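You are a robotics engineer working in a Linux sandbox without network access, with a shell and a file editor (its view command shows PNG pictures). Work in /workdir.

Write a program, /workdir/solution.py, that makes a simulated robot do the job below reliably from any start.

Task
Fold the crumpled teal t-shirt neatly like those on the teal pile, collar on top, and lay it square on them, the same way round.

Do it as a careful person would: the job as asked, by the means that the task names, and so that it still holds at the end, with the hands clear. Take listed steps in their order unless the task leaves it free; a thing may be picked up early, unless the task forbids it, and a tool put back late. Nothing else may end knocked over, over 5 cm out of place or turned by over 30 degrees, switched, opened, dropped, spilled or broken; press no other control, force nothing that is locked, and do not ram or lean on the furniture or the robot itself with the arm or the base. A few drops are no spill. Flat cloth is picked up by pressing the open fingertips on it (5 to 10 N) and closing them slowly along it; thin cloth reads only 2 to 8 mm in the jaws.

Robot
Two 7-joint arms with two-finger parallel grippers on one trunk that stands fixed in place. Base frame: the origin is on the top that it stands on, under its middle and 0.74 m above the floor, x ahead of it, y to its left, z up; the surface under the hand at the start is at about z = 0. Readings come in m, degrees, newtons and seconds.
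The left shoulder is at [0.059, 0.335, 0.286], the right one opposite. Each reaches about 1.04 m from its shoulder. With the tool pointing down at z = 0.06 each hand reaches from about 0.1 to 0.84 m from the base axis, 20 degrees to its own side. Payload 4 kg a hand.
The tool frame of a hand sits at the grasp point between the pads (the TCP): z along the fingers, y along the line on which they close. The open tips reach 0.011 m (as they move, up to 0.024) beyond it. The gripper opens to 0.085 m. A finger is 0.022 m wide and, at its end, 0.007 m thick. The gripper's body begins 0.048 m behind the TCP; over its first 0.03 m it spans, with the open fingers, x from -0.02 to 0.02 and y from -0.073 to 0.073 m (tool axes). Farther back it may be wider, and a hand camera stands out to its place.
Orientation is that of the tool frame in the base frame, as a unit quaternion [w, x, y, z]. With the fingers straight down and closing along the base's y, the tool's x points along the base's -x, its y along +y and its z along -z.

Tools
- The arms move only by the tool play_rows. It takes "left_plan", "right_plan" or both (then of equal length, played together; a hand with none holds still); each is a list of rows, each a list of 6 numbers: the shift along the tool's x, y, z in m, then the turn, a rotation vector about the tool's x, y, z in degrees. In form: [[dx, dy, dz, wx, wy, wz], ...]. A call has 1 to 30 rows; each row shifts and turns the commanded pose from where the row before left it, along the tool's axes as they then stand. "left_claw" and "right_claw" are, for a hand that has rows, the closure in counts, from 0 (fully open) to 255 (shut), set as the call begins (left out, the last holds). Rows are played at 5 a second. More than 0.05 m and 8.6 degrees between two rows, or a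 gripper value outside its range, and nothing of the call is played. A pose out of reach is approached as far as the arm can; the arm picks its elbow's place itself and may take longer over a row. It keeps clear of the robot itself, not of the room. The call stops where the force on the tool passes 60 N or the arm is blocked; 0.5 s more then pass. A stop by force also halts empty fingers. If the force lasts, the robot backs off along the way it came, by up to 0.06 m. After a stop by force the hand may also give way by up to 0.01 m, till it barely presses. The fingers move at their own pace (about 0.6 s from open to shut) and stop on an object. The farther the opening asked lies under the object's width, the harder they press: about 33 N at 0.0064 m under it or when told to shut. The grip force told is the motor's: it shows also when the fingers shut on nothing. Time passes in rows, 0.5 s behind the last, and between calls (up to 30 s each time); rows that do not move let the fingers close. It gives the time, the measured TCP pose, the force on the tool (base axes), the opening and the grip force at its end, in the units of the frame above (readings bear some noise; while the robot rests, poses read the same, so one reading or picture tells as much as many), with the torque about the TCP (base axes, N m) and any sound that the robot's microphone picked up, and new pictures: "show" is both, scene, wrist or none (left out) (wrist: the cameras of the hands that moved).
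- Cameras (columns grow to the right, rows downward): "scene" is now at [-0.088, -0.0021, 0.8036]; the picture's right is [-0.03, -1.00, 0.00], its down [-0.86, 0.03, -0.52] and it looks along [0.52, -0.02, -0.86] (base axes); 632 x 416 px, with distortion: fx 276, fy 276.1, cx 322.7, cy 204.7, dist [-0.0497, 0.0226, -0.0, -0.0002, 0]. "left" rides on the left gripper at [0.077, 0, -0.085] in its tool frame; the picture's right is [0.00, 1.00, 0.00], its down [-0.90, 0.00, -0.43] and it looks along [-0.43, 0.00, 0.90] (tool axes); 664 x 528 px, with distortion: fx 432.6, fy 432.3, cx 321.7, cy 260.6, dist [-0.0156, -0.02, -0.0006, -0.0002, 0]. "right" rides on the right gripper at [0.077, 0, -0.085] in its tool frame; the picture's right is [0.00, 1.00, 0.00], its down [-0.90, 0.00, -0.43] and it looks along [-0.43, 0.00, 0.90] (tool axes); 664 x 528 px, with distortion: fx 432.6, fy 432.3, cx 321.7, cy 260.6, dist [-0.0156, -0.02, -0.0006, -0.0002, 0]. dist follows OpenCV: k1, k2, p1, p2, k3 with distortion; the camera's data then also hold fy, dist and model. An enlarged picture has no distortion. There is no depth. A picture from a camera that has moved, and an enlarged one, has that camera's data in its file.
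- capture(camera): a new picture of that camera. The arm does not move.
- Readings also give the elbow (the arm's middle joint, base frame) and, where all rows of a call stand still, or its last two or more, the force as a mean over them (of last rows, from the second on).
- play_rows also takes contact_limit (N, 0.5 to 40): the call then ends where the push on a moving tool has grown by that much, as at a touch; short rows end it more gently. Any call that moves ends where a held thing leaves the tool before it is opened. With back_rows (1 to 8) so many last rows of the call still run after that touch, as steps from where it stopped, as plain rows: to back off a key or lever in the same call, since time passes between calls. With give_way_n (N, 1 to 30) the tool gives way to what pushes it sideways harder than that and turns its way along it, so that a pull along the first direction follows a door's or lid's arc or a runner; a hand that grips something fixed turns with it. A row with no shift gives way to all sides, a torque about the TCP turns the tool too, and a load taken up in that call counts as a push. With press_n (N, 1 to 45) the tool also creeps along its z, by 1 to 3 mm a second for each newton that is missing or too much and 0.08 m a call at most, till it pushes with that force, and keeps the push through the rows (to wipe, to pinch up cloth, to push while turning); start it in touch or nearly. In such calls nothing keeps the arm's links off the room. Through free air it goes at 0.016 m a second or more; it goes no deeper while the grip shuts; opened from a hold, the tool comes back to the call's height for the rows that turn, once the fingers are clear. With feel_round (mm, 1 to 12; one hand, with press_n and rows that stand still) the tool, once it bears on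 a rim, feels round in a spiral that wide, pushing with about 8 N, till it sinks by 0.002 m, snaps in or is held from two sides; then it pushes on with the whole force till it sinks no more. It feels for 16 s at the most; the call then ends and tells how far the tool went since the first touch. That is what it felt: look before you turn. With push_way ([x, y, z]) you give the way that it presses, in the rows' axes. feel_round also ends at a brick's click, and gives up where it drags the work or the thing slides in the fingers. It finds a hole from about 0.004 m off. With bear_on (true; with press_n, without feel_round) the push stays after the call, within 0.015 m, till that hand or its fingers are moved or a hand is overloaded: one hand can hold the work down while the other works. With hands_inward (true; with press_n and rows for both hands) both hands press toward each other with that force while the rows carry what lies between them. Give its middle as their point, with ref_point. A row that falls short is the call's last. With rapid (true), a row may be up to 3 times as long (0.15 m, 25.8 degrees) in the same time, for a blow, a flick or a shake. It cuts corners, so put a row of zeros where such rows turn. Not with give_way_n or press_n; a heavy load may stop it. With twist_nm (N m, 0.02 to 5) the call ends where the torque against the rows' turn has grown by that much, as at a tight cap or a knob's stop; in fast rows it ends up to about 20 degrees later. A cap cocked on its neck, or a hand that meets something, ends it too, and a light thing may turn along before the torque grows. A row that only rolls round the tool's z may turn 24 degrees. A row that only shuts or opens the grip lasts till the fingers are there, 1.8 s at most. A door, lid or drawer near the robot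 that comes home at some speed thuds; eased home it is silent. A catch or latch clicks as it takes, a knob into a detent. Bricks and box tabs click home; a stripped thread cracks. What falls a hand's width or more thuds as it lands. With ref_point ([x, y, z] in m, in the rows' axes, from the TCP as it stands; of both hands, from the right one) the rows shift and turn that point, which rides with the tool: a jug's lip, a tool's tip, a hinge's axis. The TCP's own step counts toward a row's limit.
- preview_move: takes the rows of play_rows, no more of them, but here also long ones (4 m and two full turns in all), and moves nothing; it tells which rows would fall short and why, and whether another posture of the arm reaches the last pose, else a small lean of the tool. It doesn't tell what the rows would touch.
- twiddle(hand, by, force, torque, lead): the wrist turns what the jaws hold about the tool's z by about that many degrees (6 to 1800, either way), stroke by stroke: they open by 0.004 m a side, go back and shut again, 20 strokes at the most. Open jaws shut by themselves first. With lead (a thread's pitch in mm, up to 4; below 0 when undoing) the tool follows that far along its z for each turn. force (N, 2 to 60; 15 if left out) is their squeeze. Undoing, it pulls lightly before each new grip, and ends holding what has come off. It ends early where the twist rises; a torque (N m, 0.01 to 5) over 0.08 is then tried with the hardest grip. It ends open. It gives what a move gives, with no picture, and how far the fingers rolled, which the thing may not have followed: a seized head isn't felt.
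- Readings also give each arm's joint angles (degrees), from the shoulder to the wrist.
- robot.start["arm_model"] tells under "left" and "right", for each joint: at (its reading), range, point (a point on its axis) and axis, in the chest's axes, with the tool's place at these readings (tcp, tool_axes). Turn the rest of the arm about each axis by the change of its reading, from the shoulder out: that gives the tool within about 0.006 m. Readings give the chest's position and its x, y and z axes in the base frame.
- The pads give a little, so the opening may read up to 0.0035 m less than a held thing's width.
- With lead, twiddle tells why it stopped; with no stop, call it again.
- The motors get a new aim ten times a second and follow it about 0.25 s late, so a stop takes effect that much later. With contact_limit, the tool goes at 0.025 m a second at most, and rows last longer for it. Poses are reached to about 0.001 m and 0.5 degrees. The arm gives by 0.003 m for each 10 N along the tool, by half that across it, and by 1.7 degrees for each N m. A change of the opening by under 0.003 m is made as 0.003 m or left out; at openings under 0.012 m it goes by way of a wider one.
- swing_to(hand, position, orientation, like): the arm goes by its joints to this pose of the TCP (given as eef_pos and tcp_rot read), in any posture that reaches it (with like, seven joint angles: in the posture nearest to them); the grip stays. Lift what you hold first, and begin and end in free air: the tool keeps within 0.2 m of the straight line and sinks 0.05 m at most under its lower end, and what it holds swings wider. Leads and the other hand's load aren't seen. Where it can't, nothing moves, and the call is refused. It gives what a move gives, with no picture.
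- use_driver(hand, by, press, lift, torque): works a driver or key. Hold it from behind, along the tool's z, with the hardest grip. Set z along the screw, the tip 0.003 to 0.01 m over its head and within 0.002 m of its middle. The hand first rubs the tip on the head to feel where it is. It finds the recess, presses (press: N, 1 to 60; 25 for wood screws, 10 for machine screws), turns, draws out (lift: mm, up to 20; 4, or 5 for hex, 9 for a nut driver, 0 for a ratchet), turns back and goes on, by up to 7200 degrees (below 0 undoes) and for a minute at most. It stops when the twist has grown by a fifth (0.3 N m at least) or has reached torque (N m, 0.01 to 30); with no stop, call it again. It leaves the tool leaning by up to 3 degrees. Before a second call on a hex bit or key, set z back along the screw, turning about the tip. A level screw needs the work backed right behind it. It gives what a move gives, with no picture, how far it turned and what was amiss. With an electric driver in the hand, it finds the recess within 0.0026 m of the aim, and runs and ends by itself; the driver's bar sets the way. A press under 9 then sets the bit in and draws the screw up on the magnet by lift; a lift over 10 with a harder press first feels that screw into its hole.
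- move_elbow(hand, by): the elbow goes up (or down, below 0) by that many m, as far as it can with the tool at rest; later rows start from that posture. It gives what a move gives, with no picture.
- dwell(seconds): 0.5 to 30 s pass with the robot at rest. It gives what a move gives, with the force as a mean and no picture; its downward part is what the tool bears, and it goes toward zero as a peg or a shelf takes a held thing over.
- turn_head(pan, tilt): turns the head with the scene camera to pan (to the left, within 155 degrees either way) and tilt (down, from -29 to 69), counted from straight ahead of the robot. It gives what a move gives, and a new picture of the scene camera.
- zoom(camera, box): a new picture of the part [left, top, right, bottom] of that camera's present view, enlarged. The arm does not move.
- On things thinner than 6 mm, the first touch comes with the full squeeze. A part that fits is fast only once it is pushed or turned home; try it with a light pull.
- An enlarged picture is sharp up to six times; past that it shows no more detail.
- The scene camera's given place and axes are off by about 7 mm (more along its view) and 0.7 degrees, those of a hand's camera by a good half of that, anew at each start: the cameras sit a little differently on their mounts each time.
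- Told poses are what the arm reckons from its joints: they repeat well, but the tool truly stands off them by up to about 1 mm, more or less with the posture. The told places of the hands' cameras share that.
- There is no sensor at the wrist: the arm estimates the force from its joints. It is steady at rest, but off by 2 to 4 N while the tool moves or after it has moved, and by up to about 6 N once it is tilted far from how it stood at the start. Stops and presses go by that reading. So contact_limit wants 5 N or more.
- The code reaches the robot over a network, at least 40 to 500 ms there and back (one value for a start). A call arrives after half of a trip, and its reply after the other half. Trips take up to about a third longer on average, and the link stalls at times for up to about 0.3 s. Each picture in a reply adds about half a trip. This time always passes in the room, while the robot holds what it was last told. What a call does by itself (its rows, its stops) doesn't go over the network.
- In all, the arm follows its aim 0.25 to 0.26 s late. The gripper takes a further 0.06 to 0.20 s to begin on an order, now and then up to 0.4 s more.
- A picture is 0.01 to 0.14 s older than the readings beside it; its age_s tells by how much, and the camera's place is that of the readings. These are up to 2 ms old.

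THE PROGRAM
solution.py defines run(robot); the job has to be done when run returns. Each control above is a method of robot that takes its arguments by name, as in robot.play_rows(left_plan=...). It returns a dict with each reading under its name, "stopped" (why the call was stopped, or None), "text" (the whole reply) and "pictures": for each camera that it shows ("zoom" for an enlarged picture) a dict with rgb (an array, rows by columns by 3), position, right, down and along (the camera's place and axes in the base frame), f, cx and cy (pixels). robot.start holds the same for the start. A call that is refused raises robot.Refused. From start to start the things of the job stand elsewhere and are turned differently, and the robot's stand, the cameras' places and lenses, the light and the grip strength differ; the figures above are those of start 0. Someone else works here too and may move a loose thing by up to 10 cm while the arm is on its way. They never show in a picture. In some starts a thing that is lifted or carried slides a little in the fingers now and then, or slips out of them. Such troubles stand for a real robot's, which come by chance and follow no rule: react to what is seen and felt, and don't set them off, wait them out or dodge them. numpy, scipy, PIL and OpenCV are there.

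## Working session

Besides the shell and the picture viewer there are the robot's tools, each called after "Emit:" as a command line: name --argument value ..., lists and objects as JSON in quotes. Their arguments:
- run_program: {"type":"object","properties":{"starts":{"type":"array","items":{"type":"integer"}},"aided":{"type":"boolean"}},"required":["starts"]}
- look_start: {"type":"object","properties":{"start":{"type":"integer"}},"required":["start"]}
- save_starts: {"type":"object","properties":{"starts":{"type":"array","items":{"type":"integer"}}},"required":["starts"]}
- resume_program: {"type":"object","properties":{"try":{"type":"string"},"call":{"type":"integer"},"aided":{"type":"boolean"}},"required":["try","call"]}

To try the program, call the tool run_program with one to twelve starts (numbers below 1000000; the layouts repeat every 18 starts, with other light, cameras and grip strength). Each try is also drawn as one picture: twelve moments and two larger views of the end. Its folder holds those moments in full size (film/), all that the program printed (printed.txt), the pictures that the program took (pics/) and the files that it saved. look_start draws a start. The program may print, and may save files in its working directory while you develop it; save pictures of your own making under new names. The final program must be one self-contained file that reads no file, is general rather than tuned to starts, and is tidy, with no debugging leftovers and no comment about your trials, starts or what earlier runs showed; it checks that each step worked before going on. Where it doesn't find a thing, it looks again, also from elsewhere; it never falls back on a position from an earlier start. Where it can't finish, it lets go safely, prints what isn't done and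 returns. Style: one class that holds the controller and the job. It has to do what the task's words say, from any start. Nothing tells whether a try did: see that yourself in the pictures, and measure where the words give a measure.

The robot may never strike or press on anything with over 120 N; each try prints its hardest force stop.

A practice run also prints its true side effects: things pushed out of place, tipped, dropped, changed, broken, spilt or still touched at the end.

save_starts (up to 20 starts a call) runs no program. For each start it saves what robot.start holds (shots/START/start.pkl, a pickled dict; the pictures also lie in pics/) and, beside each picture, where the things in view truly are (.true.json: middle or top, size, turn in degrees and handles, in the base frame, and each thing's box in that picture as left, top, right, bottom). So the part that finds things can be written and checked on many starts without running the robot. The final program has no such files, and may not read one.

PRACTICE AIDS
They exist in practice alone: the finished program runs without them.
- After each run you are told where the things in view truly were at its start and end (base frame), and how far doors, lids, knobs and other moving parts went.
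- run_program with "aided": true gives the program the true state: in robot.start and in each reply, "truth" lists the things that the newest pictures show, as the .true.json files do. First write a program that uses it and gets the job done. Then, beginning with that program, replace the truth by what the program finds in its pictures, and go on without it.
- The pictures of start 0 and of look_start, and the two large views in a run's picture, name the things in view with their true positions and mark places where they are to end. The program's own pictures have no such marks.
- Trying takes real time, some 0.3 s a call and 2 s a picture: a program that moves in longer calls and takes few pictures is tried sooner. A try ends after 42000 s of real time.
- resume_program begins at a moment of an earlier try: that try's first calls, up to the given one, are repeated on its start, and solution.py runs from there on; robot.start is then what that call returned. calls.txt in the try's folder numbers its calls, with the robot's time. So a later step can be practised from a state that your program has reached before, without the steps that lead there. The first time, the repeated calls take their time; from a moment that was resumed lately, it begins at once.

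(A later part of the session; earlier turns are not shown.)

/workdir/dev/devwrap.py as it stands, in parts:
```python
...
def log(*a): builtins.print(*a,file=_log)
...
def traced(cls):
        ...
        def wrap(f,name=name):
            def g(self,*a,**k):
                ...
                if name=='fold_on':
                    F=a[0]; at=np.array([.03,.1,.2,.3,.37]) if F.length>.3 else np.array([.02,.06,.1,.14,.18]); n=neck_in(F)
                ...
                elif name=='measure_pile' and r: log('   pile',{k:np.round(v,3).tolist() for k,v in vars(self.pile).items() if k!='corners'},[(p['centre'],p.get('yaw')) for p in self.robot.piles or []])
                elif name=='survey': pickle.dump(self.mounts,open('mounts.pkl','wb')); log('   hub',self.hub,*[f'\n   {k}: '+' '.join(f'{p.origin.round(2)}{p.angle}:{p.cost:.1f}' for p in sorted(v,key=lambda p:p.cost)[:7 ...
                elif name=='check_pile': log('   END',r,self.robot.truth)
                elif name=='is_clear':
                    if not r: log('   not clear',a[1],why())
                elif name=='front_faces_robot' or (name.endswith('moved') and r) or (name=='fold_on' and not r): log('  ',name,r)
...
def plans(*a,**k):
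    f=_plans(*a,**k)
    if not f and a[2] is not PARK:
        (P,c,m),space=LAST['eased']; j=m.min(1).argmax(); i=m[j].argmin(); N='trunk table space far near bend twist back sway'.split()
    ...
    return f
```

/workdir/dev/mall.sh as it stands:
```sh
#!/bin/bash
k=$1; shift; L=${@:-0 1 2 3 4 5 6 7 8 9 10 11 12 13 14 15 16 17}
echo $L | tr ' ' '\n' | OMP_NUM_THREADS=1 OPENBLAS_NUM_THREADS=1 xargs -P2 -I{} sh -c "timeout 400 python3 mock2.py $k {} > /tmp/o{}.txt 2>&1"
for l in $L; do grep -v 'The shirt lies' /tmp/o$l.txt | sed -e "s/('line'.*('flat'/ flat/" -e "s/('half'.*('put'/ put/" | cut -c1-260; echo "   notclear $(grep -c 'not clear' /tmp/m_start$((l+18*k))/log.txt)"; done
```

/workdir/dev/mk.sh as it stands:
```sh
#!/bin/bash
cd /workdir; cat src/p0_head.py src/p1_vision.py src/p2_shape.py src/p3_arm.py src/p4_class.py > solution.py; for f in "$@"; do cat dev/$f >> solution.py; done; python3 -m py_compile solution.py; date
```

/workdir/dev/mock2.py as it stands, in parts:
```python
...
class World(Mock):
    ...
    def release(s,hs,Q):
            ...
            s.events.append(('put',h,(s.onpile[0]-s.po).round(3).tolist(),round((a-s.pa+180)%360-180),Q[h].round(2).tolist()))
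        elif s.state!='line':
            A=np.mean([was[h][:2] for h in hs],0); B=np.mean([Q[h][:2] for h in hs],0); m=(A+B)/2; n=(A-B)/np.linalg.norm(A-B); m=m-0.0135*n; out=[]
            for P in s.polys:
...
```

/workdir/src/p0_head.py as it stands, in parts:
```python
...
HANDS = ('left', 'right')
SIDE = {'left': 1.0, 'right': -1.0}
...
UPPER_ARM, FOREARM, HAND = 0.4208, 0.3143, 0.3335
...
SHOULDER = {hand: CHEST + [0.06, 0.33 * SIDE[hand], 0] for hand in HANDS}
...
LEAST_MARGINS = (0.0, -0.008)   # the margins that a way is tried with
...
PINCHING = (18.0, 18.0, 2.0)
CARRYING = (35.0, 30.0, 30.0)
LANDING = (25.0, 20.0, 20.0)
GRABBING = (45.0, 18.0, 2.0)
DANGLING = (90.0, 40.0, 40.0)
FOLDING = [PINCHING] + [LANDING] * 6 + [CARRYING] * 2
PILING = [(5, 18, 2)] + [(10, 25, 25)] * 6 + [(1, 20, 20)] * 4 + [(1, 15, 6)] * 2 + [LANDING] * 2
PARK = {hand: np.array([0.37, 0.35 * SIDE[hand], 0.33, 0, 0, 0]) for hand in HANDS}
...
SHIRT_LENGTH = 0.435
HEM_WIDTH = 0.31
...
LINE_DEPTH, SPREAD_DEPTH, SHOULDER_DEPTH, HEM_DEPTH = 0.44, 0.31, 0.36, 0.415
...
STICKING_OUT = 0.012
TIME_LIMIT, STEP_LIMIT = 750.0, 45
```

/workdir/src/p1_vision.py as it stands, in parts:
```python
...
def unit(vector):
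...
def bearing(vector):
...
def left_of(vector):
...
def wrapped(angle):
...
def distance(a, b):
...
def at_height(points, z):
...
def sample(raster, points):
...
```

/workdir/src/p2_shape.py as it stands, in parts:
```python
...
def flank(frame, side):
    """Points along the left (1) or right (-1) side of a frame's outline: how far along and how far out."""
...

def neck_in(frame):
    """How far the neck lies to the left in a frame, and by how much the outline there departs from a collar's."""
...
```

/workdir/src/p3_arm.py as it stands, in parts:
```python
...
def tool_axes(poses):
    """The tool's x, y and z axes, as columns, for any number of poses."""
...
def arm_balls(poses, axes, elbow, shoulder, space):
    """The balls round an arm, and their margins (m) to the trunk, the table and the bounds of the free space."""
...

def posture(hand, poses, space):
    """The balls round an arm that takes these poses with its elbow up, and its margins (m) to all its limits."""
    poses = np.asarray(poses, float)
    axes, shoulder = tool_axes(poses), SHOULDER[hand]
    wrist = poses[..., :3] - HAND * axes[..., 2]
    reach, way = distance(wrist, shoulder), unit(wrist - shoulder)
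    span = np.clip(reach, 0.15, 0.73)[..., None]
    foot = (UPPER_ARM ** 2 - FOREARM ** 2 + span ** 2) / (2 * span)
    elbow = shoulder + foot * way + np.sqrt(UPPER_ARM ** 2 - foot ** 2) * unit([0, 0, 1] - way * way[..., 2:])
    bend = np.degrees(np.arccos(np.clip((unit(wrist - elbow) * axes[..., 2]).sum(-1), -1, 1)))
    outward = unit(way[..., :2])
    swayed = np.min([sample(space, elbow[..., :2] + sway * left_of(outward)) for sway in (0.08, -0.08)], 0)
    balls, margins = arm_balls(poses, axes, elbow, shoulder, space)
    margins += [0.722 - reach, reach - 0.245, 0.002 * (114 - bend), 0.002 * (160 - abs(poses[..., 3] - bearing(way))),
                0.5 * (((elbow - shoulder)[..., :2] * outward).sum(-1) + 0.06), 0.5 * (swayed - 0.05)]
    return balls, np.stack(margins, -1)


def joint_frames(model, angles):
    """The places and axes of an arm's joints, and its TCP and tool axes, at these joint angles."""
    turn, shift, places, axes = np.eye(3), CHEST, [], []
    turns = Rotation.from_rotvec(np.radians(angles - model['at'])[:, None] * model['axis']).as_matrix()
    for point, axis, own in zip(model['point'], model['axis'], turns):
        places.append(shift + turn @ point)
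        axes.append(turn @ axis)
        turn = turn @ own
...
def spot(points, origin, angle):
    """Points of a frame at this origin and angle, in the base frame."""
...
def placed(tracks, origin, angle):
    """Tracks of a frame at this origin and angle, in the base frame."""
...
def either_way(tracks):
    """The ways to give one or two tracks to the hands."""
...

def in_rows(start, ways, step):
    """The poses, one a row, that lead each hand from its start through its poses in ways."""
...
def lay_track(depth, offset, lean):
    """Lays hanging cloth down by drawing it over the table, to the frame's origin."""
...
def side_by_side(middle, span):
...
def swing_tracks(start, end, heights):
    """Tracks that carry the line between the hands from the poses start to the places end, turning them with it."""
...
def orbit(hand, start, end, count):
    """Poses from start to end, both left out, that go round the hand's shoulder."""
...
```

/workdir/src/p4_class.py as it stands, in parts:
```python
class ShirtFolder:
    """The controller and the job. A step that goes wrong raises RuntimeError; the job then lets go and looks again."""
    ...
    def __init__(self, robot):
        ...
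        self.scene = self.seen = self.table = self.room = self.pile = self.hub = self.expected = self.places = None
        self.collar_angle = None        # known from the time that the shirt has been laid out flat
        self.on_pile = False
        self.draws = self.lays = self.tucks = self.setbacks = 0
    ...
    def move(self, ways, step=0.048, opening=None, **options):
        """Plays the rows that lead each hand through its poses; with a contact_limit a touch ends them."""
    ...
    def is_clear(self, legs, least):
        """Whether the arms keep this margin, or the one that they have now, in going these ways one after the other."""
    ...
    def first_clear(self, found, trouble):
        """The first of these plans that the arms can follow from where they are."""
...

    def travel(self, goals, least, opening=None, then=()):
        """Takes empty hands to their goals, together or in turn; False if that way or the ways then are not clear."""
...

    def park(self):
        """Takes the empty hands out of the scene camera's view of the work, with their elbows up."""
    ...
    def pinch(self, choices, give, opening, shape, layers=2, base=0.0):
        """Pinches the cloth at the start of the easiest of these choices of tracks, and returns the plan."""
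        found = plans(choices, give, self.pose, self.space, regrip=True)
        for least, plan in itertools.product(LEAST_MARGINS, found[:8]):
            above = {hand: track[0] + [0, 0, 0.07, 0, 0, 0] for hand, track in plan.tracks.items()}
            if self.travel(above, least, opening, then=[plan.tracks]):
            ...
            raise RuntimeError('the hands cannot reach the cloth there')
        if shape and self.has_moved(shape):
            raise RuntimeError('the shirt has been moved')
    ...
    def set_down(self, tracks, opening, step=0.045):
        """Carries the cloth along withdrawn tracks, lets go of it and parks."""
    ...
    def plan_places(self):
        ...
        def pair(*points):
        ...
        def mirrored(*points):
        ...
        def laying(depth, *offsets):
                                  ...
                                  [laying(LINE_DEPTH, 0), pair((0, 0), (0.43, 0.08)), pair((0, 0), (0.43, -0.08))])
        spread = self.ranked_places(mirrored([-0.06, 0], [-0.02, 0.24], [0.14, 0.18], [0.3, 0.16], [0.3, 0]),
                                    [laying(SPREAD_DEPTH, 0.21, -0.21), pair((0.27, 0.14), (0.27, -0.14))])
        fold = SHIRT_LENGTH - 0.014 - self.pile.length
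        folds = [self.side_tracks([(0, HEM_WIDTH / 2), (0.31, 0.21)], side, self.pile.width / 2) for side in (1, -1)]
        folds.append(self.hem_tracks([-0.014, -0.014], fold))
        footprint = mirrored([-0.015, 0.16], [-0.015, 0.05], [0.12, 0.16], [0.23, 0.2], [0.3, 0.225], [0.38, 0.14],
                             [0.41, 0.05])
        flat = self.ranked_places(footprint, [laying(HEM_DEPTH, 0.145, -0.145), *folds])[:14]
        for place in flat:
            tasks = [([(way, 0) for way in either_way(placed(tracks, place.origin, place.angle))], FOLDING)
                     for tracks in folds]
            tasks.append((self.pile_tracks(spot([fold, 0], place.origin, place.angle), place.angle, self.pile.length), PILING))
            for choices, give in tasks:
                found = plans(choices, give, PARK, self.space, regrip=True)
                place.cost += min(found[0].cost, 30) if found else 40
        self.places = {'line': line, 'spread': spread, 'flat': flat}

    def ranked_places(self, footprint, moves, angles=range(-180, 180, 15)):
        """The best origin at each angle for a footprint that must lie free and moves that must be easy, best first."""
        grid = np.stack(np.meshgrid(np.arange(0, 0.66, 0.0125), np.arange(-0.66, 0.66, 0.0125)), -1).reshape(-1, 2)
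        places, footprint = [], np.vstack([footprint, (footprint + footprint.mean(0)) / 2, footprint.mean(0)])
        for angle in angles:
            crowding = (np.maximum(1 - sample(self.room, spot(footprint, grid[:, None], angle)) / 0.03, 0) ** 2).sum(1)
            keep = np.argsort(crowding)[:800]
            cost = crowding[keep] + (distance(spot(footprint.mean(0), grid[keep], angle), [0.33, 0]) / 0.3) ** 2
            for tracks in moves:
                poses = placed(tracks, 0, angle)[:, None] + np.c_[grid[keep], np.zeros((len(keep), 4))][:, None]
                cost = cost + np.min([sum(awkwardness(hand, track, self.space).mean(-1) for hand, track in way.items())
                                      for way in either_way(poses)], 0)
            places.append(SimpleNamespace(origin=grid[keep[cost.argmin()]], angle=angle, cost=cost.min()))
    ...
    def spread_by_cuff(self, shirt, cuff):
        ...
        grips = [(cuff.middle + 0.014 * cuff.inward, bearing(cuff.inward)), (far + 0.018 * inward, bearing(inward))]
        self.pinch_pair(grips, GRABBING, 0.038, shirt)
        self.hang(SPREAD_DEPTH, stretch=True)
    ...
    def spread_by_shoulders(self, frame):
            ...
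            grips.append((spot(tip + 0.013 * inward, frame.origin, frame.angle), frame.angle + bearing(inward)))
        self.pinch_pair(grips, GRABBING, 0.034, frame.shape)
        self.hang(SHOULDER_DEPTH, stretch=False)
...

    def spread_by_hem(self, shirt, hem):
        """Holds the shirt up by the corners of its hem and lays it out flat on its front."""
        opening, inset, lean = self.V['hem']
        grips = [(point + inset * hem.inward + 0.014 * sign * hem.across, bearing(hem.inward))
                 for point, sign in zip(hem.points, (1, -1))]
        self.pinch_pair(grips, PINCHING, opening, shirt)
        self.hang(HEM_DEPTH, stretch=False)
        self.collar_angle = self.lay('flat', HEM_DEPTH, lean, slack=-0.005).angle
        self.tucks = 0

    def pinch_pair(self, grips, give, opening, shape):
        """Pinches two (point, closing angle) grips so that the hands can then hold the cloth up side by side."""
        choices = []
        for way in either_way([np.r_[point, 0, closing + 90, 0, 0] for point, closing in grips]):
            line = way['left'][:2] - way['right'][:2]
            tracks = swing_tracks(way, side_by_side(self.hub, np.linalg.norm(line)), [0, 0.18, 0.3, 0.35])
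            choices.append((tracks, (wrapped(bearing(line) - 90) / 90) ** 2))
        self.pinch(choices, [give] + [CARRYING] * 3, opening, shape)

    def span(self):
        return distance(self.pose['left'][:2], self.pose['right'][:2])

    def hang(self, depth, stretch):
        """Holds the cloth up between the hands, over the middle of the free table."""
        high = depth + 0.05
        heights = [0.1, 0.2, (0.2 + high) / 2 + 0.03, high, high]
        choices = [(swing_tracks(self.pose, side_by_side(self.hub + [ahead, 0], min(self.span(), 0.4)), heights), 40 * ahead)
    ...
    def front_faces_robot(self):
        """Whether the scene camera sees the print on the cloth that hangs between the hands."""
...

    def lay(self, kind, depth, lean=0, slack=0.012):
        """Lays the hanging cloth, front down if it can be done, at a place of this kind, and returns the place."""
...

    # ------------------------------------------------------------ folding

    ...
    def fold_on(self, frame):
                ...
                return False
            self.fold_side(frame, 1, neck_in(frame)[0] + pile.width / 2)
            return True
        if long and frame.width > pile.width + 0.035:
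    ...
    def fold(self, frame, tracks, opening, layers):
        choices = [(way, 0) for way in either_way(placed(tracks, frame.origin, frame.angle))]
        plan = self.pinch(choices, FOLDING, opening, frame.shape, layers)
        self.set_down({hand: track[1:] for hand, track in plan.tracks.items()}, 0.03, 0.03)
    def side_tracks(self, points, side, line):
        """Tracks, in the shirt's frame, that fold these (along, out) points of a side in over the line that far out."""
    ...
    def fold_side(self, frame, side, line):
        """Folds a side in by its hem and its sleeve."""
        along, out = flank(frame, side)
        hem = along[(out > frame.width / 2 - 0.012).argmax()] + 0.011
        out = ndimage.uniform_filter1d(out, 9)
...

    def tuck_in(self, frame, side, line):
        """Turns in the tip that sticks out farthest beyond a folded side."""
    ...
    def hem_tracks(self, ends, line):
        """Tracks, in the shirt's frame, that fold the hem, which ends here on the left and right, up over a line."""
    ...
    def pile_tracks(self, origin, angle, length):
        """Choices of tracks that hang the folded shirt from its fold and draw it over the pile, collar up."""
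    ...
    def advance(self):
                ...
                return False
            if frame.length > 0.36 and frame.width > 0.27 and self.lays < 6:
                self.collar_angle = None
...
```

```bash
cd /workdir; python3 - <<'E'
def sub(path,old,new,n=1):
    s=open(path).read(); assert s.count(old)==n,(path,old,s.count(old)); open(path,'w').write(s.replace(old,new))
def between(path,a,b,new):
    s=open(path).read(); i=s.index(a); j=s.index(b,i); open(path,'w').write(s[:i]+new+s[j:])
A='src/p3_arm.py'
between(A,'def posture(hand, poses, space):','def joint_frames','''def posture(hand, poses, space):
    """The balls round an arm that comes to these poses from its parking place, and its margins (m) to all limits."""
    poses = np.asarray(poses, float)
    axes, shoulder = tool_axes(poses), SHOULDER[hand]
    wrist = poses[..., :3] - HAND * axes[..., 2]
    reach, way = distance(wrist, shoulder), unit(wrist - shoulder)
    outward, up = unit(way[..., :2]), unit([0, 0, 1] - way * way[..., 2:])
    span = np.clip(reach, 0.15, 0.73)[..., None]
    foot = (UPPER_ARM ** 2 - FOREARM ** 2 + span ** 2) / (2 * span)
    # The elbow swivels to the side as the hand leans and turns.
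    swivel = -np.radians(0.65 * (poses[..., 4:] * left_of(outward)).sum(-1) + 0.14 * bearing(way) + 0.04 * poses[..., 3])
    out = np.cos(swivel)[..., None] * up + np.sin(swivel)[..., None] * at_height(left_of(outward), 0.0)
    elbow = shoulder + foot * way + np.sqrt(UPPER_ARM ** 2 - foot ** 2) * out
    forearm = np.einsum('...i,...ij->...j', unit(wrist - elbow), axes)
    bend = np.degrees(np.arccos(np.clip(forearm[..., 2], -1, 1)))
    twist = poses[..., 3] - bearing(way)
    twist += wrapped(bearing(forearm) - twist)
    swayed = np.min([sample(space, elbow[..., :2] + sway * left_of(outward)) for sway in (0.05, -0.05)], 0)
    balls, margins = arm_balls(poses, axes, elbow, shoulder, space)
    margins += [0.722 - reach, reach - 0.245, 0.002 * (113 - bend), 0.002 * (168 - abs(twist)),
                0.5 * (((elbow - shoulder)[..., :2] * outward).sum(-1) + 0.06), 0.5 * (swayed - 0.06)]
    return balls, np.stack(margins, -1)


''')
P='src/p4_class.py'
between(P,'    def travel(self','    def park(self','''    def route(self, goals, least, then=()):
        """Legs that take empty hands to their goals, together or in turn; None if they, or the ways then, are not clear."""
        orders = [[list(goals)]]
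        if len(goals) > 1:
            orders += [[[hand] for hand in order] for order in itertools.permutations(goals)]
        for order in orders:
            at, legs = dict(self.pose), []
            for hands in order:
                arches = {hand: orbit(hand, at[hand], goals[hand], 6) for hand in hands}
                for arch in arches.values():
                    arch[:, 2] = np.maximum(arch[:, 2], 0.12)
                arches = plans([(arches, 0)], [CARRYING] * 6, at, self.space, least=-np.inf)[0].tracks
                legs.append({hand: [*arches[hand], goals[hand]] for hand in hands})
                at.update({hand: goals[hand] for hand in hands})
            if self.is_clear(legs, least):
                return legs if not then or self.is_clear([*legs, *then], least) else None
        return None

    def go(self, goals, opening=None):
        """Takes empty hands to their goals; False if there is no clear way."""
        legs = next(filter(None, (self.route(goals, least) for least in LEAST_MARGINS)), [])
        for leg in legs:
            self.move(leg, opening=opening)
        return bool(legs)

    def approach(self, choices, give, leasts=LEAST_MARGINS):
        """The easiest plan for these choices that has a clear way, with the legs that lead above its start; or None."""
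        choices = [({hand: np.vstack([track[0] + [0, 0, 0.07, 0, 0, 0], track]) for hand, track in tracks.items()}, extra)
                   for tracks, extra in choices]
        found = plans(choices, [give[0], *give], self.pose, self.space, regrip=True)
        for least, plan in itertools.product(leasts, found[:8]):
            legs = self.route({hand: track[0] for hand, track in plan.tracks.items()}, least, then=[plan.tracks])
            if legs:
                tracks = {hand: track[1:] for hand, track in plan.tracks.items()}
                return SimpleNamespace(legs=legs, tracks=tracks, choice=plan.choice, cost=plan.cost)
        return None

''')
between(P,"        found = plans(choices, give, self.pose, self.space, regrip=True)\n        for least, plan in itertools.product(LEAST_MARGINS, found[:8]):\n            above","        if shape and self.has_moved","""        plan = self.approach(choices, give)
        if not plan:
            raise RuntimeError('the hands cannot reach the cloth there')
        for leg in plan.legs:
            self.move(leg, opening=opening)
""")
between(P,"        spread = self.ranked_places(","    def ranked_places","""        spread = self.ranked_places(mirrored([-0.06, 0], [-0.02, 0.24], [0.14, 0.18], [0.3, 0.16], [0.3, 0]),
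                                    [laying(SPREAD_DEPTH, 0.21, -0.21), pair((0.28, 0.15), (0.28, -0.15)),
                                     pair((-0.03, 0.23), (-0.03, -0.23))])
        sides = {side: [(0, HEM_WIDTH / 2), (0.3, 0.225)] for side in (1, -1)}
        moves = [laying(HEM_DEPTH, 0.145, -0.145), self.hem_tracks([-0.014, -0.014], 0.2)]
        moves += [self.side_tracks(points, side, self.pile.width / 2) for side, points in sides.items()]
        moves += [tracks[:, :1] for tracks in moves[1:]]
        footprint = mirrored([-0.015, 0.16], [-0.015, 0.05], [0.12, 0.16], [0.23, 0.2], [0.3, 0.24], [0.38, 0.14],
                             [0.41, 0.05])
        flat = self.ranked_places(footprint, moves)[:16]
        for place in flat:
            place.cost += self.folding_cost(place.origin, place.angle, SHIRT_LENGTH - 0.014, sides, LEAST_MARGINS[:1])
        self.places = {'line': line, 'spread': spread, 'flat': flat}

    def folding_cost(self, origin, angle, length, sides, leasts=LEAST_MARGINS):
        \"\"\"How hard it is to fold and pile a flat shirt that lies here, with these grips on its sides.\"\"\"
        line = length - self.pile.length
        folds = [self.side_tracks(points, side, self.pile.width / 2) for side, points in sides.items()]
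        tasks = [(fold_choices(tracks, origin, angle), FOLDING) for tracks in [*folds, self.hem_tracks([0, 0], line)]]
        tasks.append((self.pile_tracks(spot([line, 0], origin, angle), angle, self.pile.length), PILING))
        cost = 0.0
        for choices, give in tasks:
            plan = self.approach(choices, give, leasts)
            if not plan:
                return UNREACHABLE
            cost += plan.cost
        return min(cost, UNREACHABLE - 1)

""")
sub('src/p0_head.py',"TIME_LIMIT,","UNREACHABLE = 80.0              # the cost of a place where a step is out of reach\nTIME_LIMIT,")
sub(A,"def in_rows(start, ways, step):",'''def fold_choices(tracks, origin, angle):
    """The choices for folding along tracks of a frame: by either hand, and at a cost with less lean."""
    tracks = placed(tracks, origin, angle)
    return [(way, cost) for share, cost in ((1, 0), (0.3, 3)) for way in either_way(tracks * [1, 1, 1, 1, share, share])]


def in_rows(start, ways, step):''')
sub(P,"""        choices = [(way, 0) for way in either_way(placed(tracks, frame.origin, frame.angle))]
        plan = self.pinch(choices, FOLDING,""","""        plan = self.pinch(fold_choices(tracks, frame.origin, frame.angle), FOLDING,""")
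between(P,"    def spread_by_hem","    def span(self)",'''    def spread_by_hem(self, shirt, hem):
        """Holds the shirt up by the corners of its hem and lays it out flat on its front."""
        opening, inset, lean = self.V['hem']
        grips = [(point + inset * hem.inward + 0.014 * sign * hem.across, bearing(hem.inward))
                 for point, sign in zip(hem.points, (1, -1))]
        choices = []
        for lift, cost in self.lift_choices(grips):
            side = np.sign((lift['left'][0, :2] - lift['right'][0, :2]) @ left_of(hem.inward))
            hanging = {hand: track[-1] * [1, 1, 0, 1, 1, 1] + [0, 0, HEM_DEPTH + 0.05, 0, 0, 0] for hand, track in lift.items()}
            for way in self.lay_ways(hanging, 'flat', HEM_DEPTH, lean, 0, -side if shirt.printed > 0.0002 else side)[:5]:
                choices.append(({hand: np.vstack([lift[hand], way.tracks[hand]]) for hand in HANDS}, cost + way.cost))
        self.pinch(choices, [PINCHING] + [CARRYING] * 3 + LAYING, opening, shirt)
        self.hang(HEM_DEPTH, stretch=False)
        self.place = self.lay('flat', HEM_DEPTH, lean, slack=-0.005)
        self.collar_angle, self.tucks = self.place.angle, 0

    def lift_choices(self, grips):
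        """Choices of tracks from two (point, closing angle) grips to where the hands hold the cloth side by side."""
        choices = []
        for way in either_way([np.r_[point, 0, closing + 90, 0, 0] for point, closing in grips]):
            line = way['left'][:2] - way['right'][:2]
            tracks = swing_tracks(way, side_by_side(self.hub, np.linalg.norm(line)), [0, 0.18, 0.3, 0.35])
            choices.append((tracks, (wrapped(bearing(line) - 90) / 90) ** 2))
        return choices

''')
sub(P,"self.pinch_pair(grips, GRABBING, 0.038, shirt)","self.pinch(self.lift_choices(grips), [GRABBING] + [CARRYING] * 3, 0.038, shirt)")
sub(P,"self.pinch_pair(grips, GRABBING, 0.034, frame.shape)","self.pinch(self.lift_choices(grips), [GRABBING] + [CARRYING] * 3, 0.034, frame.shape)")
between(P,"    def lay(self, kind","    # ------------------------------------------------------------ folding",'''    def lay_ways(self, hanging, kind, depth, lean, slack, front_down):
        """Ways to lay cloth from these poses at a place of this kind, the likeliest first.

        front_down is the side of a place (1 left, -1 right) that the left hand is on when the front comes to lie below.
        """
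        span, ways = distance(hanging['left'][:2], hanging['right'][:2]) - slack, []
        for place, side in itertools.product(self.places[kind], (1, -1)):
            lays = {hand: placed(lay_track(depth, side * SIDE[hand] * span / 2, lean), place.origin, place.angle)
                    for hand in HANDS}
            heights = np.linspace(hanging['left'][2], depth + 0.04, 4)
            swing = swing_tracks(hanging, {hand: lays[hand][0] for hand in HANDS}, heights)
            for hand in HANDS:
                lays[hand][:, 3] = swing[hand][-1, 3]
            ways.append(SimpleNamespace(tracks={hand: np.vstack([swing[hand][1:-1], lays[hand]]) for hand in HANDS},
                                        cost=place.cost + (60 if kind == 'flat' else 12) * (side != front_down),
                                        place=place, turn=wrapped(place.angle - 90 + 90 * side)))
        return sorted(ways, key=lambda way: way.cost + (way.turn / 65) ** 4)

    def lay(self, kind, depth, lean=0, slack=0.012):
        """Lays the hanging cloth, front down if it can be done, at a place of this kind, and returns the place."""
        ways = self.lay_ways(self.pose, kind, depth, lean, slack, 1 if self.front_faces_robot() else -1)[:16]
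        found = plans([(way.tracks, way.cost) for way in ways], LAYING, self.pose, self.space)
        plan = self.first_clear(found, 'there is no place to lay the cloth')
        place = ways[plan.choice].place
        self.expected = spot([depth / 2, 0], place.origin, place.angle)
        self.set_down(plan.tracks, 0.035)
        return place

''')
sub('src/p0_head.py',"FOLDING = ","LAYING = [CARRYING] * 7 + [LANDING] * 3\nFOLDING = ")
sub(P,"        self.collar_angle = None        # known from the time that the shirt has been laid out flat\n","        self.place = self.collar_angle = None       # known from the time that the shirt has been laid out flat\n")
sub(P,'''            self.fold_side(frame, 1, neck_in(frame)[0] + pile.width / 2)
''','''            sides = {side: side_grips(frame, side) for side in (1, -1)}
            if self.folding_cost(frame.origin, frame.angle, frame.length, sides) == UNREACHABLE:
                self.place.cost += 20
                self.collar_angle = None
                return False
            self.fold_side(frame, 1, neck_in(frame)[0] + pile.width / 2)
''')
between(P,"        along, out = flank(frame, side)\n        hem = along","    def tuck_in","""        self.fold(frame, self.side_tracks(side_grips(frame, side), side, line), self.V['side'][0], 2)

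""")
sub('src/p2_shape.py','def neck_in(frame):','''def side_grips(frame, side):
    """Where to take a side of a flat shirt, at its hem and at its sleeve: how far along and how far out."""
    along, out = flank(frame, side)
    hem = along[(out > frame.width / 2 - 0.012).argmax()] + 0.011
    out = ndimage.uniform_filter1d(out, 9)
    sleeve = along[np.where(along > 0.2, out + 0.15 * along, -1).argmax()]
    return [(at, np.interp(at, along, out)) for at in (hem, sleeve)]


def neck_in(frame):''')
sub(P,"            if frame.length > 0.36 and frame.width > 0.27 and self.lays < 6:","            if frame.length > 0.36 and frame.width > 0.27 and self.lays < 6 and self.collar_angle is not None:")
sub('dev/devwrap.py',"    if not f and a[2] is not PARK:","    if not f and not QUIET:")
sub('dev/devwrap.py',"if not r: log('   not clear'","if not r and not QUIET: log('   not clear'")
open('dev/devwrap.py','a').write('''QUIET=False; _fc=ShirtFolder.folding_cost
def fc(self,*a):
    global QUIET
    QUIET=True; r=_fc(self,*a); QUIET=False
    if len(a)<5: log('   folding cost',r)
    return r
ShirtFolder.folding_cost=fc
''')
sub('dev/devwrap.py',"key=lambda p:p.cost)[:7])","key=lambda p:p.cost)[:16 if k=='flat' else 5])")
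sub('dev/mock2.py',"        elif s.state!='line':\n","        elif s.state in('flat','half','strip'):\n")
E
cd dev; ./mk.sh devwrap.py e8.py; ./mall.sh 0 1 2 6 7 15 3 10 4 13 12;for l in 1 2 6 7 15 3 4 13; do grep -h flat: /tmp/m_start$l/log.txt; done
```

```text
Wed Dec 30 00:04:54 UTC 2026
== layout 1
survey out tip cuff hem side side hem pile pile 206.5
  end done t=206 calls=84 cpu=40 wall=0.131 gap=0.016 swings=11  flat, [0.39, 0.15], -105)  put, 'left', [0.007, 0.0], 0, [0.44, 0.35, 0.06, 90.98, -20.0, -0.34])
   notclear 7
== layout 2
   WARN call 63 {'right trunk': (-0.007, [0.24, 0.13, -0.0, -121.84, 0.0, 0.0], [0.0, -0.08, -0.0, 238.16, 0.0, -0.0])}
   WARN call 64 {'right trunk': (-0.007, [0.24, 0.13, -0.0, -121.84, 0.0, 0.0], [0.0, -0.08, -0.0, 238.16, 0.0, -0.0])}
survey out tip cuff hem hem side side hem pile pile 235.8
  end done t=236 calls=90 cpu=45 wall=0.187 gap=0.009 swings=8  flat, [0.36, 0.05], -120)  put, 'left', [0.007, 0.0], 0, [0.34, 0.54, 0.06, 90.92, -20.0, -0.32])
   notclear 5
== layout 6
   far swing left [0.291 0.14  0.141]
   far swing right [ 0.299 -0.17   0.141]
survey out tip cuff hem side side hem pile pile 198.8
  end done t=199 calls=80 cpu=38 wall=0.161 gap=0.016 swings=8  flat, [0.35, 0.13], -105)  put, 'left', [0.007, 0.001], 0, [0.39, 0.55, 0.06, 91.02, -20.0, -0.36])
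   notclear 10
== layout 7
survey out tip cuff hem side side hem pile pile 201.3
  end done t=201 calls=81 cpu=36 wall=0.172 gap=0.018 swings=8  flat, [0.35, 0.13], -105)  put, 'left', [0.007, 0.0], 0, [0.39, 0.39, 0.06, 90.97, -20.0, -0.34])
   notclear 0
== layout 15
Starting this step again: the hands cannot reach the cloth there
Starting this step again: the hands cannot reach the cloth there
survey out tip cuff hem go hem go out tip cuff hem side side hem pile pile 262.9
  end done t=263 calls=104 cpu=44 wall=0.040 gap=0.005 swings=9  flat, [0.14, -0.05], -30)  put, 'right', [0.006, 0.0], 0, [0.44, 0.15, 0.06, 91.08, -20.0, -0.38])
   notclear 32
== layout 3
   WARN call 53 {'right trunk': (-0.003, [0.23, 0.17, -0.0, -108.44, 2.85, 8.54], [0.05, -0.09, -0.0, 56.56, -2.2, -3.34])}
   WARN call 54 {'right trunk': (-0.003, [0.23, 0.17, -0.0, -108.44, 2.85, 8.54], [0.05, -0.09, -0.0, 56.56, -2.2, -3.34])}
survey out tip cuff hem side side hem pile pile 203.8
  end done t=204 calls=81 cpu=36 wall=0.169 gap=0.009 swings=9  flat, [0.35, 0.11], -105)  put, 'left', [0.007, 0.0], 0, [0.39, 0.29, 0.06, 90.87, -20.0, -0.3])
   notclear 2
== layout 10
   WARN call 54 {'right trunk': (-0.001, [0.21, 0.17, -0.0, -106.39, 3.39, 11.51], [0.04, -0.09, -0.0, 49.61, -2.59, -3.05])}
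   WARN call 55 {'right trunk': (-0.001, [0.21, 0.17, -0.0, -106.39, 3.39, 11.51], [0.04, -0.09, -0.0, 49.61, -2.59, -3.05])}
survey out tip cuff hem side side hem pile pile 208.1
  end done t=208 calls=82 cpu=48 wall=0.171 gap=0.013 swings=9  flat, [0.35, 0.13], -105)  put, 'left', [0.006, -0.0], 0, [0.39, 0.39, 0.06, 90.92, -20.0, -0.32])
   notclear 2
== layout 4
survey out tip cuff hem side side hem pile pile 209.0
  end done t=209 calls=81 cpu=40 wall=0.032 gap=0.014 swings=9  flat, [0.41, 0.16], -105)  put, 'right', [-0.007, 0.0], 0, [0.06, -0.64, 0.06, -89.04, 20.11, -6.67])
   notclear 2
== layout 13
survey out tip cuff hem side side hem pile pile 210.1
  end done t=210 calls=84 cpu=40 wall=0.054 gap=0.012 swings=11  flat, [0.18, 0.23], -60)  put, 'left', [0.005, -0.005], 0, [0.63, 0.29, 0.06, 46.08, -14.41, 13.87])
   notclear 1
== layout 12
   WARN call 52 {'right trunk': (-0.001, [0.21, 0.17, -0.0, -102.08, 2.51, 11.73], [0.04, -0.09, -0.0, 50.92, -4.41, -5.43])}
   WARN call 53 {'right trunk': (-0.001, [0.21, 0.17, -0.0, -102.08, 2.51, 11.73], [0.04, -0.09, -0.0, 50.92, -4.41, -5.43])}
survey out tip cuff hem side side hem pile pile 201.0
  end done t=201 calls=80 cpu=46 wall=0.153 gap=0.016 swings=8  flat, [0.35, 0.13], -105)  put, 'left', [0.007, 0.0], 0, [0.39, 0.44, 0.06, 91.01, -20.0, -0.35])
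   notclear 1
   flat: [0.39 0.15]-105:3.7 [ 0.52 -0.04]-180:4.4 [0.25 0.16]-75:5.3 [0.31 0.19]-90:5.3 [0.16 0.  ]-30:5.4 [ 0.31 -0.2 ]90:5.5 [0.51 0.08]-165:5.5 [ 0.14 -0.01]-15:5.8 [ 0.24 -0.2 ]75:6.0 [ 0.14 -0.02]0:6.0 [ 0.51 -0.1 ]165:6.5 [ 0.43 -0.26]120:6.5 [0.43 0.08]-120:7.3 [ 0.2 -0.2]60:7.6 [ 0.15 -0.09]15:9.4 [ 0.39 -0.31]105:80.9
   flat: [0.3  0.11]-105:13.9 [ 0.15 -0.21]60:18.8 [0.44 0.09]-165:19.1 [ 0.44 -0.09]165:19.4 [0.36 0.05]-120:19.7 [0.08 0.03]15:22.4 [ 0.08 -0.02]-15:30.3 [ 0.24 -0.17]90:87.2 [0.24 0.16]-90:87.2 [0.45 0.  ]-180:87.3 [ 0.3  -0.12]105:87.6 [ 0.19 -0.2 ]75:88.1 [0.19 0.2 ]-75:88.2 [0.15 0.2 ]-60:92.4 [0.08 0.  ]0:93.8 [0.09 0.05]30:94.0
   flat: [0.49 0.  ]-180:6.0 [0.35 0.13]-105:6.3 [ 0.35 -0.14]105:7.7 [0.28 0.18]-90:8.1 [0.11 0.03]15:8.3 [ 0.28 -0.17]90:8.7 [0.21 0.19]-75:8.8 [ 0.21 -0.2 ]75:8.9 [ 0.18 -0.2 ]60:9.1 [0.48 0.09]-165:9.9 [ 0.49 -0.09]165:10.0 [0.11 0.  ]0:11.4 [0.18 0.2 ]-60:12.3 [ 0.11 -0.02]-15:83.5 [ 0.11 -0.05]-30:85.6 [0.11 0.04]30:85.7
   flat: [0.49 0.  ]-180:7.6 [0.35 0.13]-105:7.8 [0.28 0.18]-90:9.5 [ 0.28 -0.17]90:9.8 [0.21 0.19]-75:10.5 [ 0.21 -0.2 ]75:10.6 [ 0.36 -0.32]105:10.9 [ 0.18 -0.2 ]60:11.1 [0.48 0.09]-165:11.4 [ 0.4  -0.25]120:11.4 [0.18 0.18]-60:11.5 [ 0.48 -0.1 ]165:12.3 [ 0.11 -0.01]15:14.5 [0.1 0. ]0:15.9 [ 0.1  -0.02]-15:83.8 [ 0.11 -0.05]-30:85.6
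   flat: [ 0.14 -0.05]-30:8.3 [ 0.41 -0.35]120:14.4 [ 0.51 -0.11]-165:14.6 [ 0.49 -0.1 ]-150:16.9 [ 0.41 -0.01]-105:17.6 [ 0.46 -0.06]-120:18.1 [ 0.21 -0.04]-60:18.8 [ 0.52 -0.16]-180:18.9 [ 0.18 -0.15]0:19.0 [ 0.18 -0.07]-45:19.1 [ 0.46 -0.06]-135:19.5 [ 0.52 -0.26]165:23.0 [ 0.39 -0.39]105:86.1 [ 0.34 -0.39]90:86.2 [ 0.15 -0.09]-15:89.6 [ 0.3 -0.4]75:94.1
   flat: [0.35 0.11]-105:9.2 [0.28 0.14]-90:10.7 [ 0.4  -0.25]120:12.5 [ 0.18 -0.22]60:13.5 [ 0.35 -0.32]105:13.9 [ 0.48 -0.01]-180:14.0 [ 0.22 -0.22]75:14.0 [0.39 0.06]-120:14.3 [0.49 0.04]-165:14.5 [ 0.41 -0.25]135:15.0 [0.22 0.14]-75:15.0 [ 0.14 -0.21]45:15.2 [ 0.11 -0.02]0:15.3 [ 0.3  -0.22]90:15.3 [ 0.11 -0.02]-15:83.8 [ 0.11 -0.05]-30:85.6
   flat: [0.41 0.16]-105:2.6 [ 0.41 -0.17]105:2.8 [0.44 0.24]-120:2.9 [ 0.34 -0.17]90:3.1 [0.26 0.16]-75:3.2 [0.34 0.16]-90:3.3 [0.54 0.  ]-180:3.4 [ 0.44 -0.25]120:3.6 [0.22 0.18]-60:3.6 [ 0.22 -0.17]60:3.7 [ 0.52 -0.09]165:3.7 [0.52 0.09]-165:3.9 [ 0.28 -0.16]75:5.1 [0.12 0.  ]0:6.4 [ 0.12 -0.02]-15:81.5 [0.12 0.01]15:81.5
   flat: [0.48 0.18]-150:9.1 [0.5  0.04]150:9.2 [0.46 0.01]135:10.5 [0.44 0.25]-135:10.6 [0.18 0.23]-60:10.8 [0.4  0.29]-120:11.5 [ 0.24 -0.06]60:11.8 [ 0.38 -0.06]120:12.8 [0.16 0.23]-45:13.2 [ 0.22 -0.15]75:13.4 [0.49 0.11]-165:13.6 [ 0.29 -0.11]90:13.8 [0.1  0.04]15:16.5 [ 0.18 -0.01]45:25.5 [0.12 0.04]30:85.4 [0.19 0.21]-75:88.0
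```

```bash
cd /workdir; ls; wc -l src/*; cat dev/mk.sh; cat src/p0_head.py
```

```text
__pycache__
dev
pics
runs
shots
solution.py
src
start0
   69 src/p0_head.py
  176 src/p1_vision.py
  155 src/p2_shape.py
  271 src/p3_arm.py
  761 src/p4_class.py
 1432 total
#!/bin/bash
cd /workdir; cat src/p0_head.py src/p1_vision.py src/p2_shape.py src/p3_arm.py src/p4_class.py > solution.py; for f in "$@"; do cat dev/$f >> solution.py; done; python3 -m py_compile solution.py; date
"""Folds a crumpled t-shirt and lays it on the pile of folded ones.

Lengths are in m and angles in degrees, all in the base frame. A hand's pose is the vector
[x, y, z, azimuth, lean_x, lean_y]: the place of the shut fingertips, the side to which the hand's
camera stands out (the fingers close across it) and the lean of the fingers from straight down.
"""
import contextlib
import itertools
from types import SimpleNamespace

import cv2
import numpy as np
from scipy import ndimage, optimize
from scipy.spatial.transform import Rotation

HANDS = ('left', 'right')
SIDE = {'left': 1.0, 'right': -1.0}

# Top views: a row is a step along x and a column a step along y.
CELL = 0.0015
CORNER = np.array([-0.3, -0.96])
SHAPE = (800, 1280)

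EDGE_STEP = 0.002

# The robot
TIP = 0.024                     # shut fingertips beyond the TCP
FULL_OPENING = 0.0855
UPPER_ARM, FOREARM, HAND = 0.4208, 0.3143, 0.3335
CHEST = np.array([0, 0, 0.2858])
SHOULDER = {hand: CHEST + [0.06, 0.33 * SIDE[hand], 0] for hand in HANDS}
ROW_TURN = 8.0

# Balls (x, y, z, radius) that enclose a hand, in its tool axes from the fingertips, and the fixed parts.
HAND_BALLS = np.array([[0, 0, -0.022, 0.02], [0, 0.032, -0.07, 0.03], [0, -0.032, -0.07, 0.03],
                       [0, 0, -0.115, 0.044], [0, 0, -0.17, 0.047], [0, 0, -0.25, 0.047], [0, 0, -HAND, 0.052],
                       [0.086, 0, -0.115, 0.034], [0.056, 0.028, -0.185, 0.026], [0.056, -0.028, -0.185, 0.026]])
TRUNK_BALLS = np.array([[0.06, y, z, radius] for y in (0.33, -0.33)
                        for z, radius in ((0.03, 0.05), (0.09, 0.05), (0.15, 0.05), (0.22, 0.055), (0.286, 0.065))]
                       + [[0, 0, 0.04, 0.048], [0.03, 0, 0.115, 0.036], [-0.09, 0, 0.8, 0.08]]
                       + [[-0.02 - 0.08 * z, 0, z, 0.042] for z in np.arange(0.14, 0.75, 0.08)])

COMFORT = 0.025                 # the margin below which a pose begins to cost
LEAST_MARGINS = (0.0, -0.008)   # the margins that a way is tried with

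# How readily a pose gives way: degrees of azimuth, of lean toward the camera's side and of lean across it.
RIGID = 0.01
PINCHING = (18.0, 18.0, 2.0)
CARRYING = (35.0, 30.0, 30.0)
LANDING = (25.0, 20.0, 20.0)
GRABBING = (45.0, 18.0, 2.0)
DANGLING = (90.0, 40.0, 40.0)
LAYING = [CARRYING] * 7 + [LANDING] * 3
FOLDING = [PINCHING] + [LANDING] * 6 + [CARRYING] * 2
PILING = [(5, 18, 2)] + [(10, 25, 25)] * 6 + [(1, 20, 20)] * 4 + [(1, 15, 6)] * 2 + [LANDING] * 2
PARK = {hand: np.array([0.37, 0.35 * SIDE[hand], 0.33, 0, 0, 0]) for hand in HANDS}

# The t-shirt, spread out
SHIRT_LENGTH = 0.435
HEM_WIDTH = 0.31
LAYER = 0.0009
# How far it hangs from one tip, from two tips, from its shoulders and from its hem
LINE_DEPTH, SPREAD_DEPTH, SHOULDER_DEPTH, HEM_DEPTH = 0.44, 0.31, 0.36, 0.415

# The job
SIZE_TOLERANCE = 0.021
STICKING_OUT = 0.012
UNREACHABLE = 80.0              # the cost of a place where a step is out of reach
TIME_LIMIT, STEP_LIMIT = 750.0, 45
```

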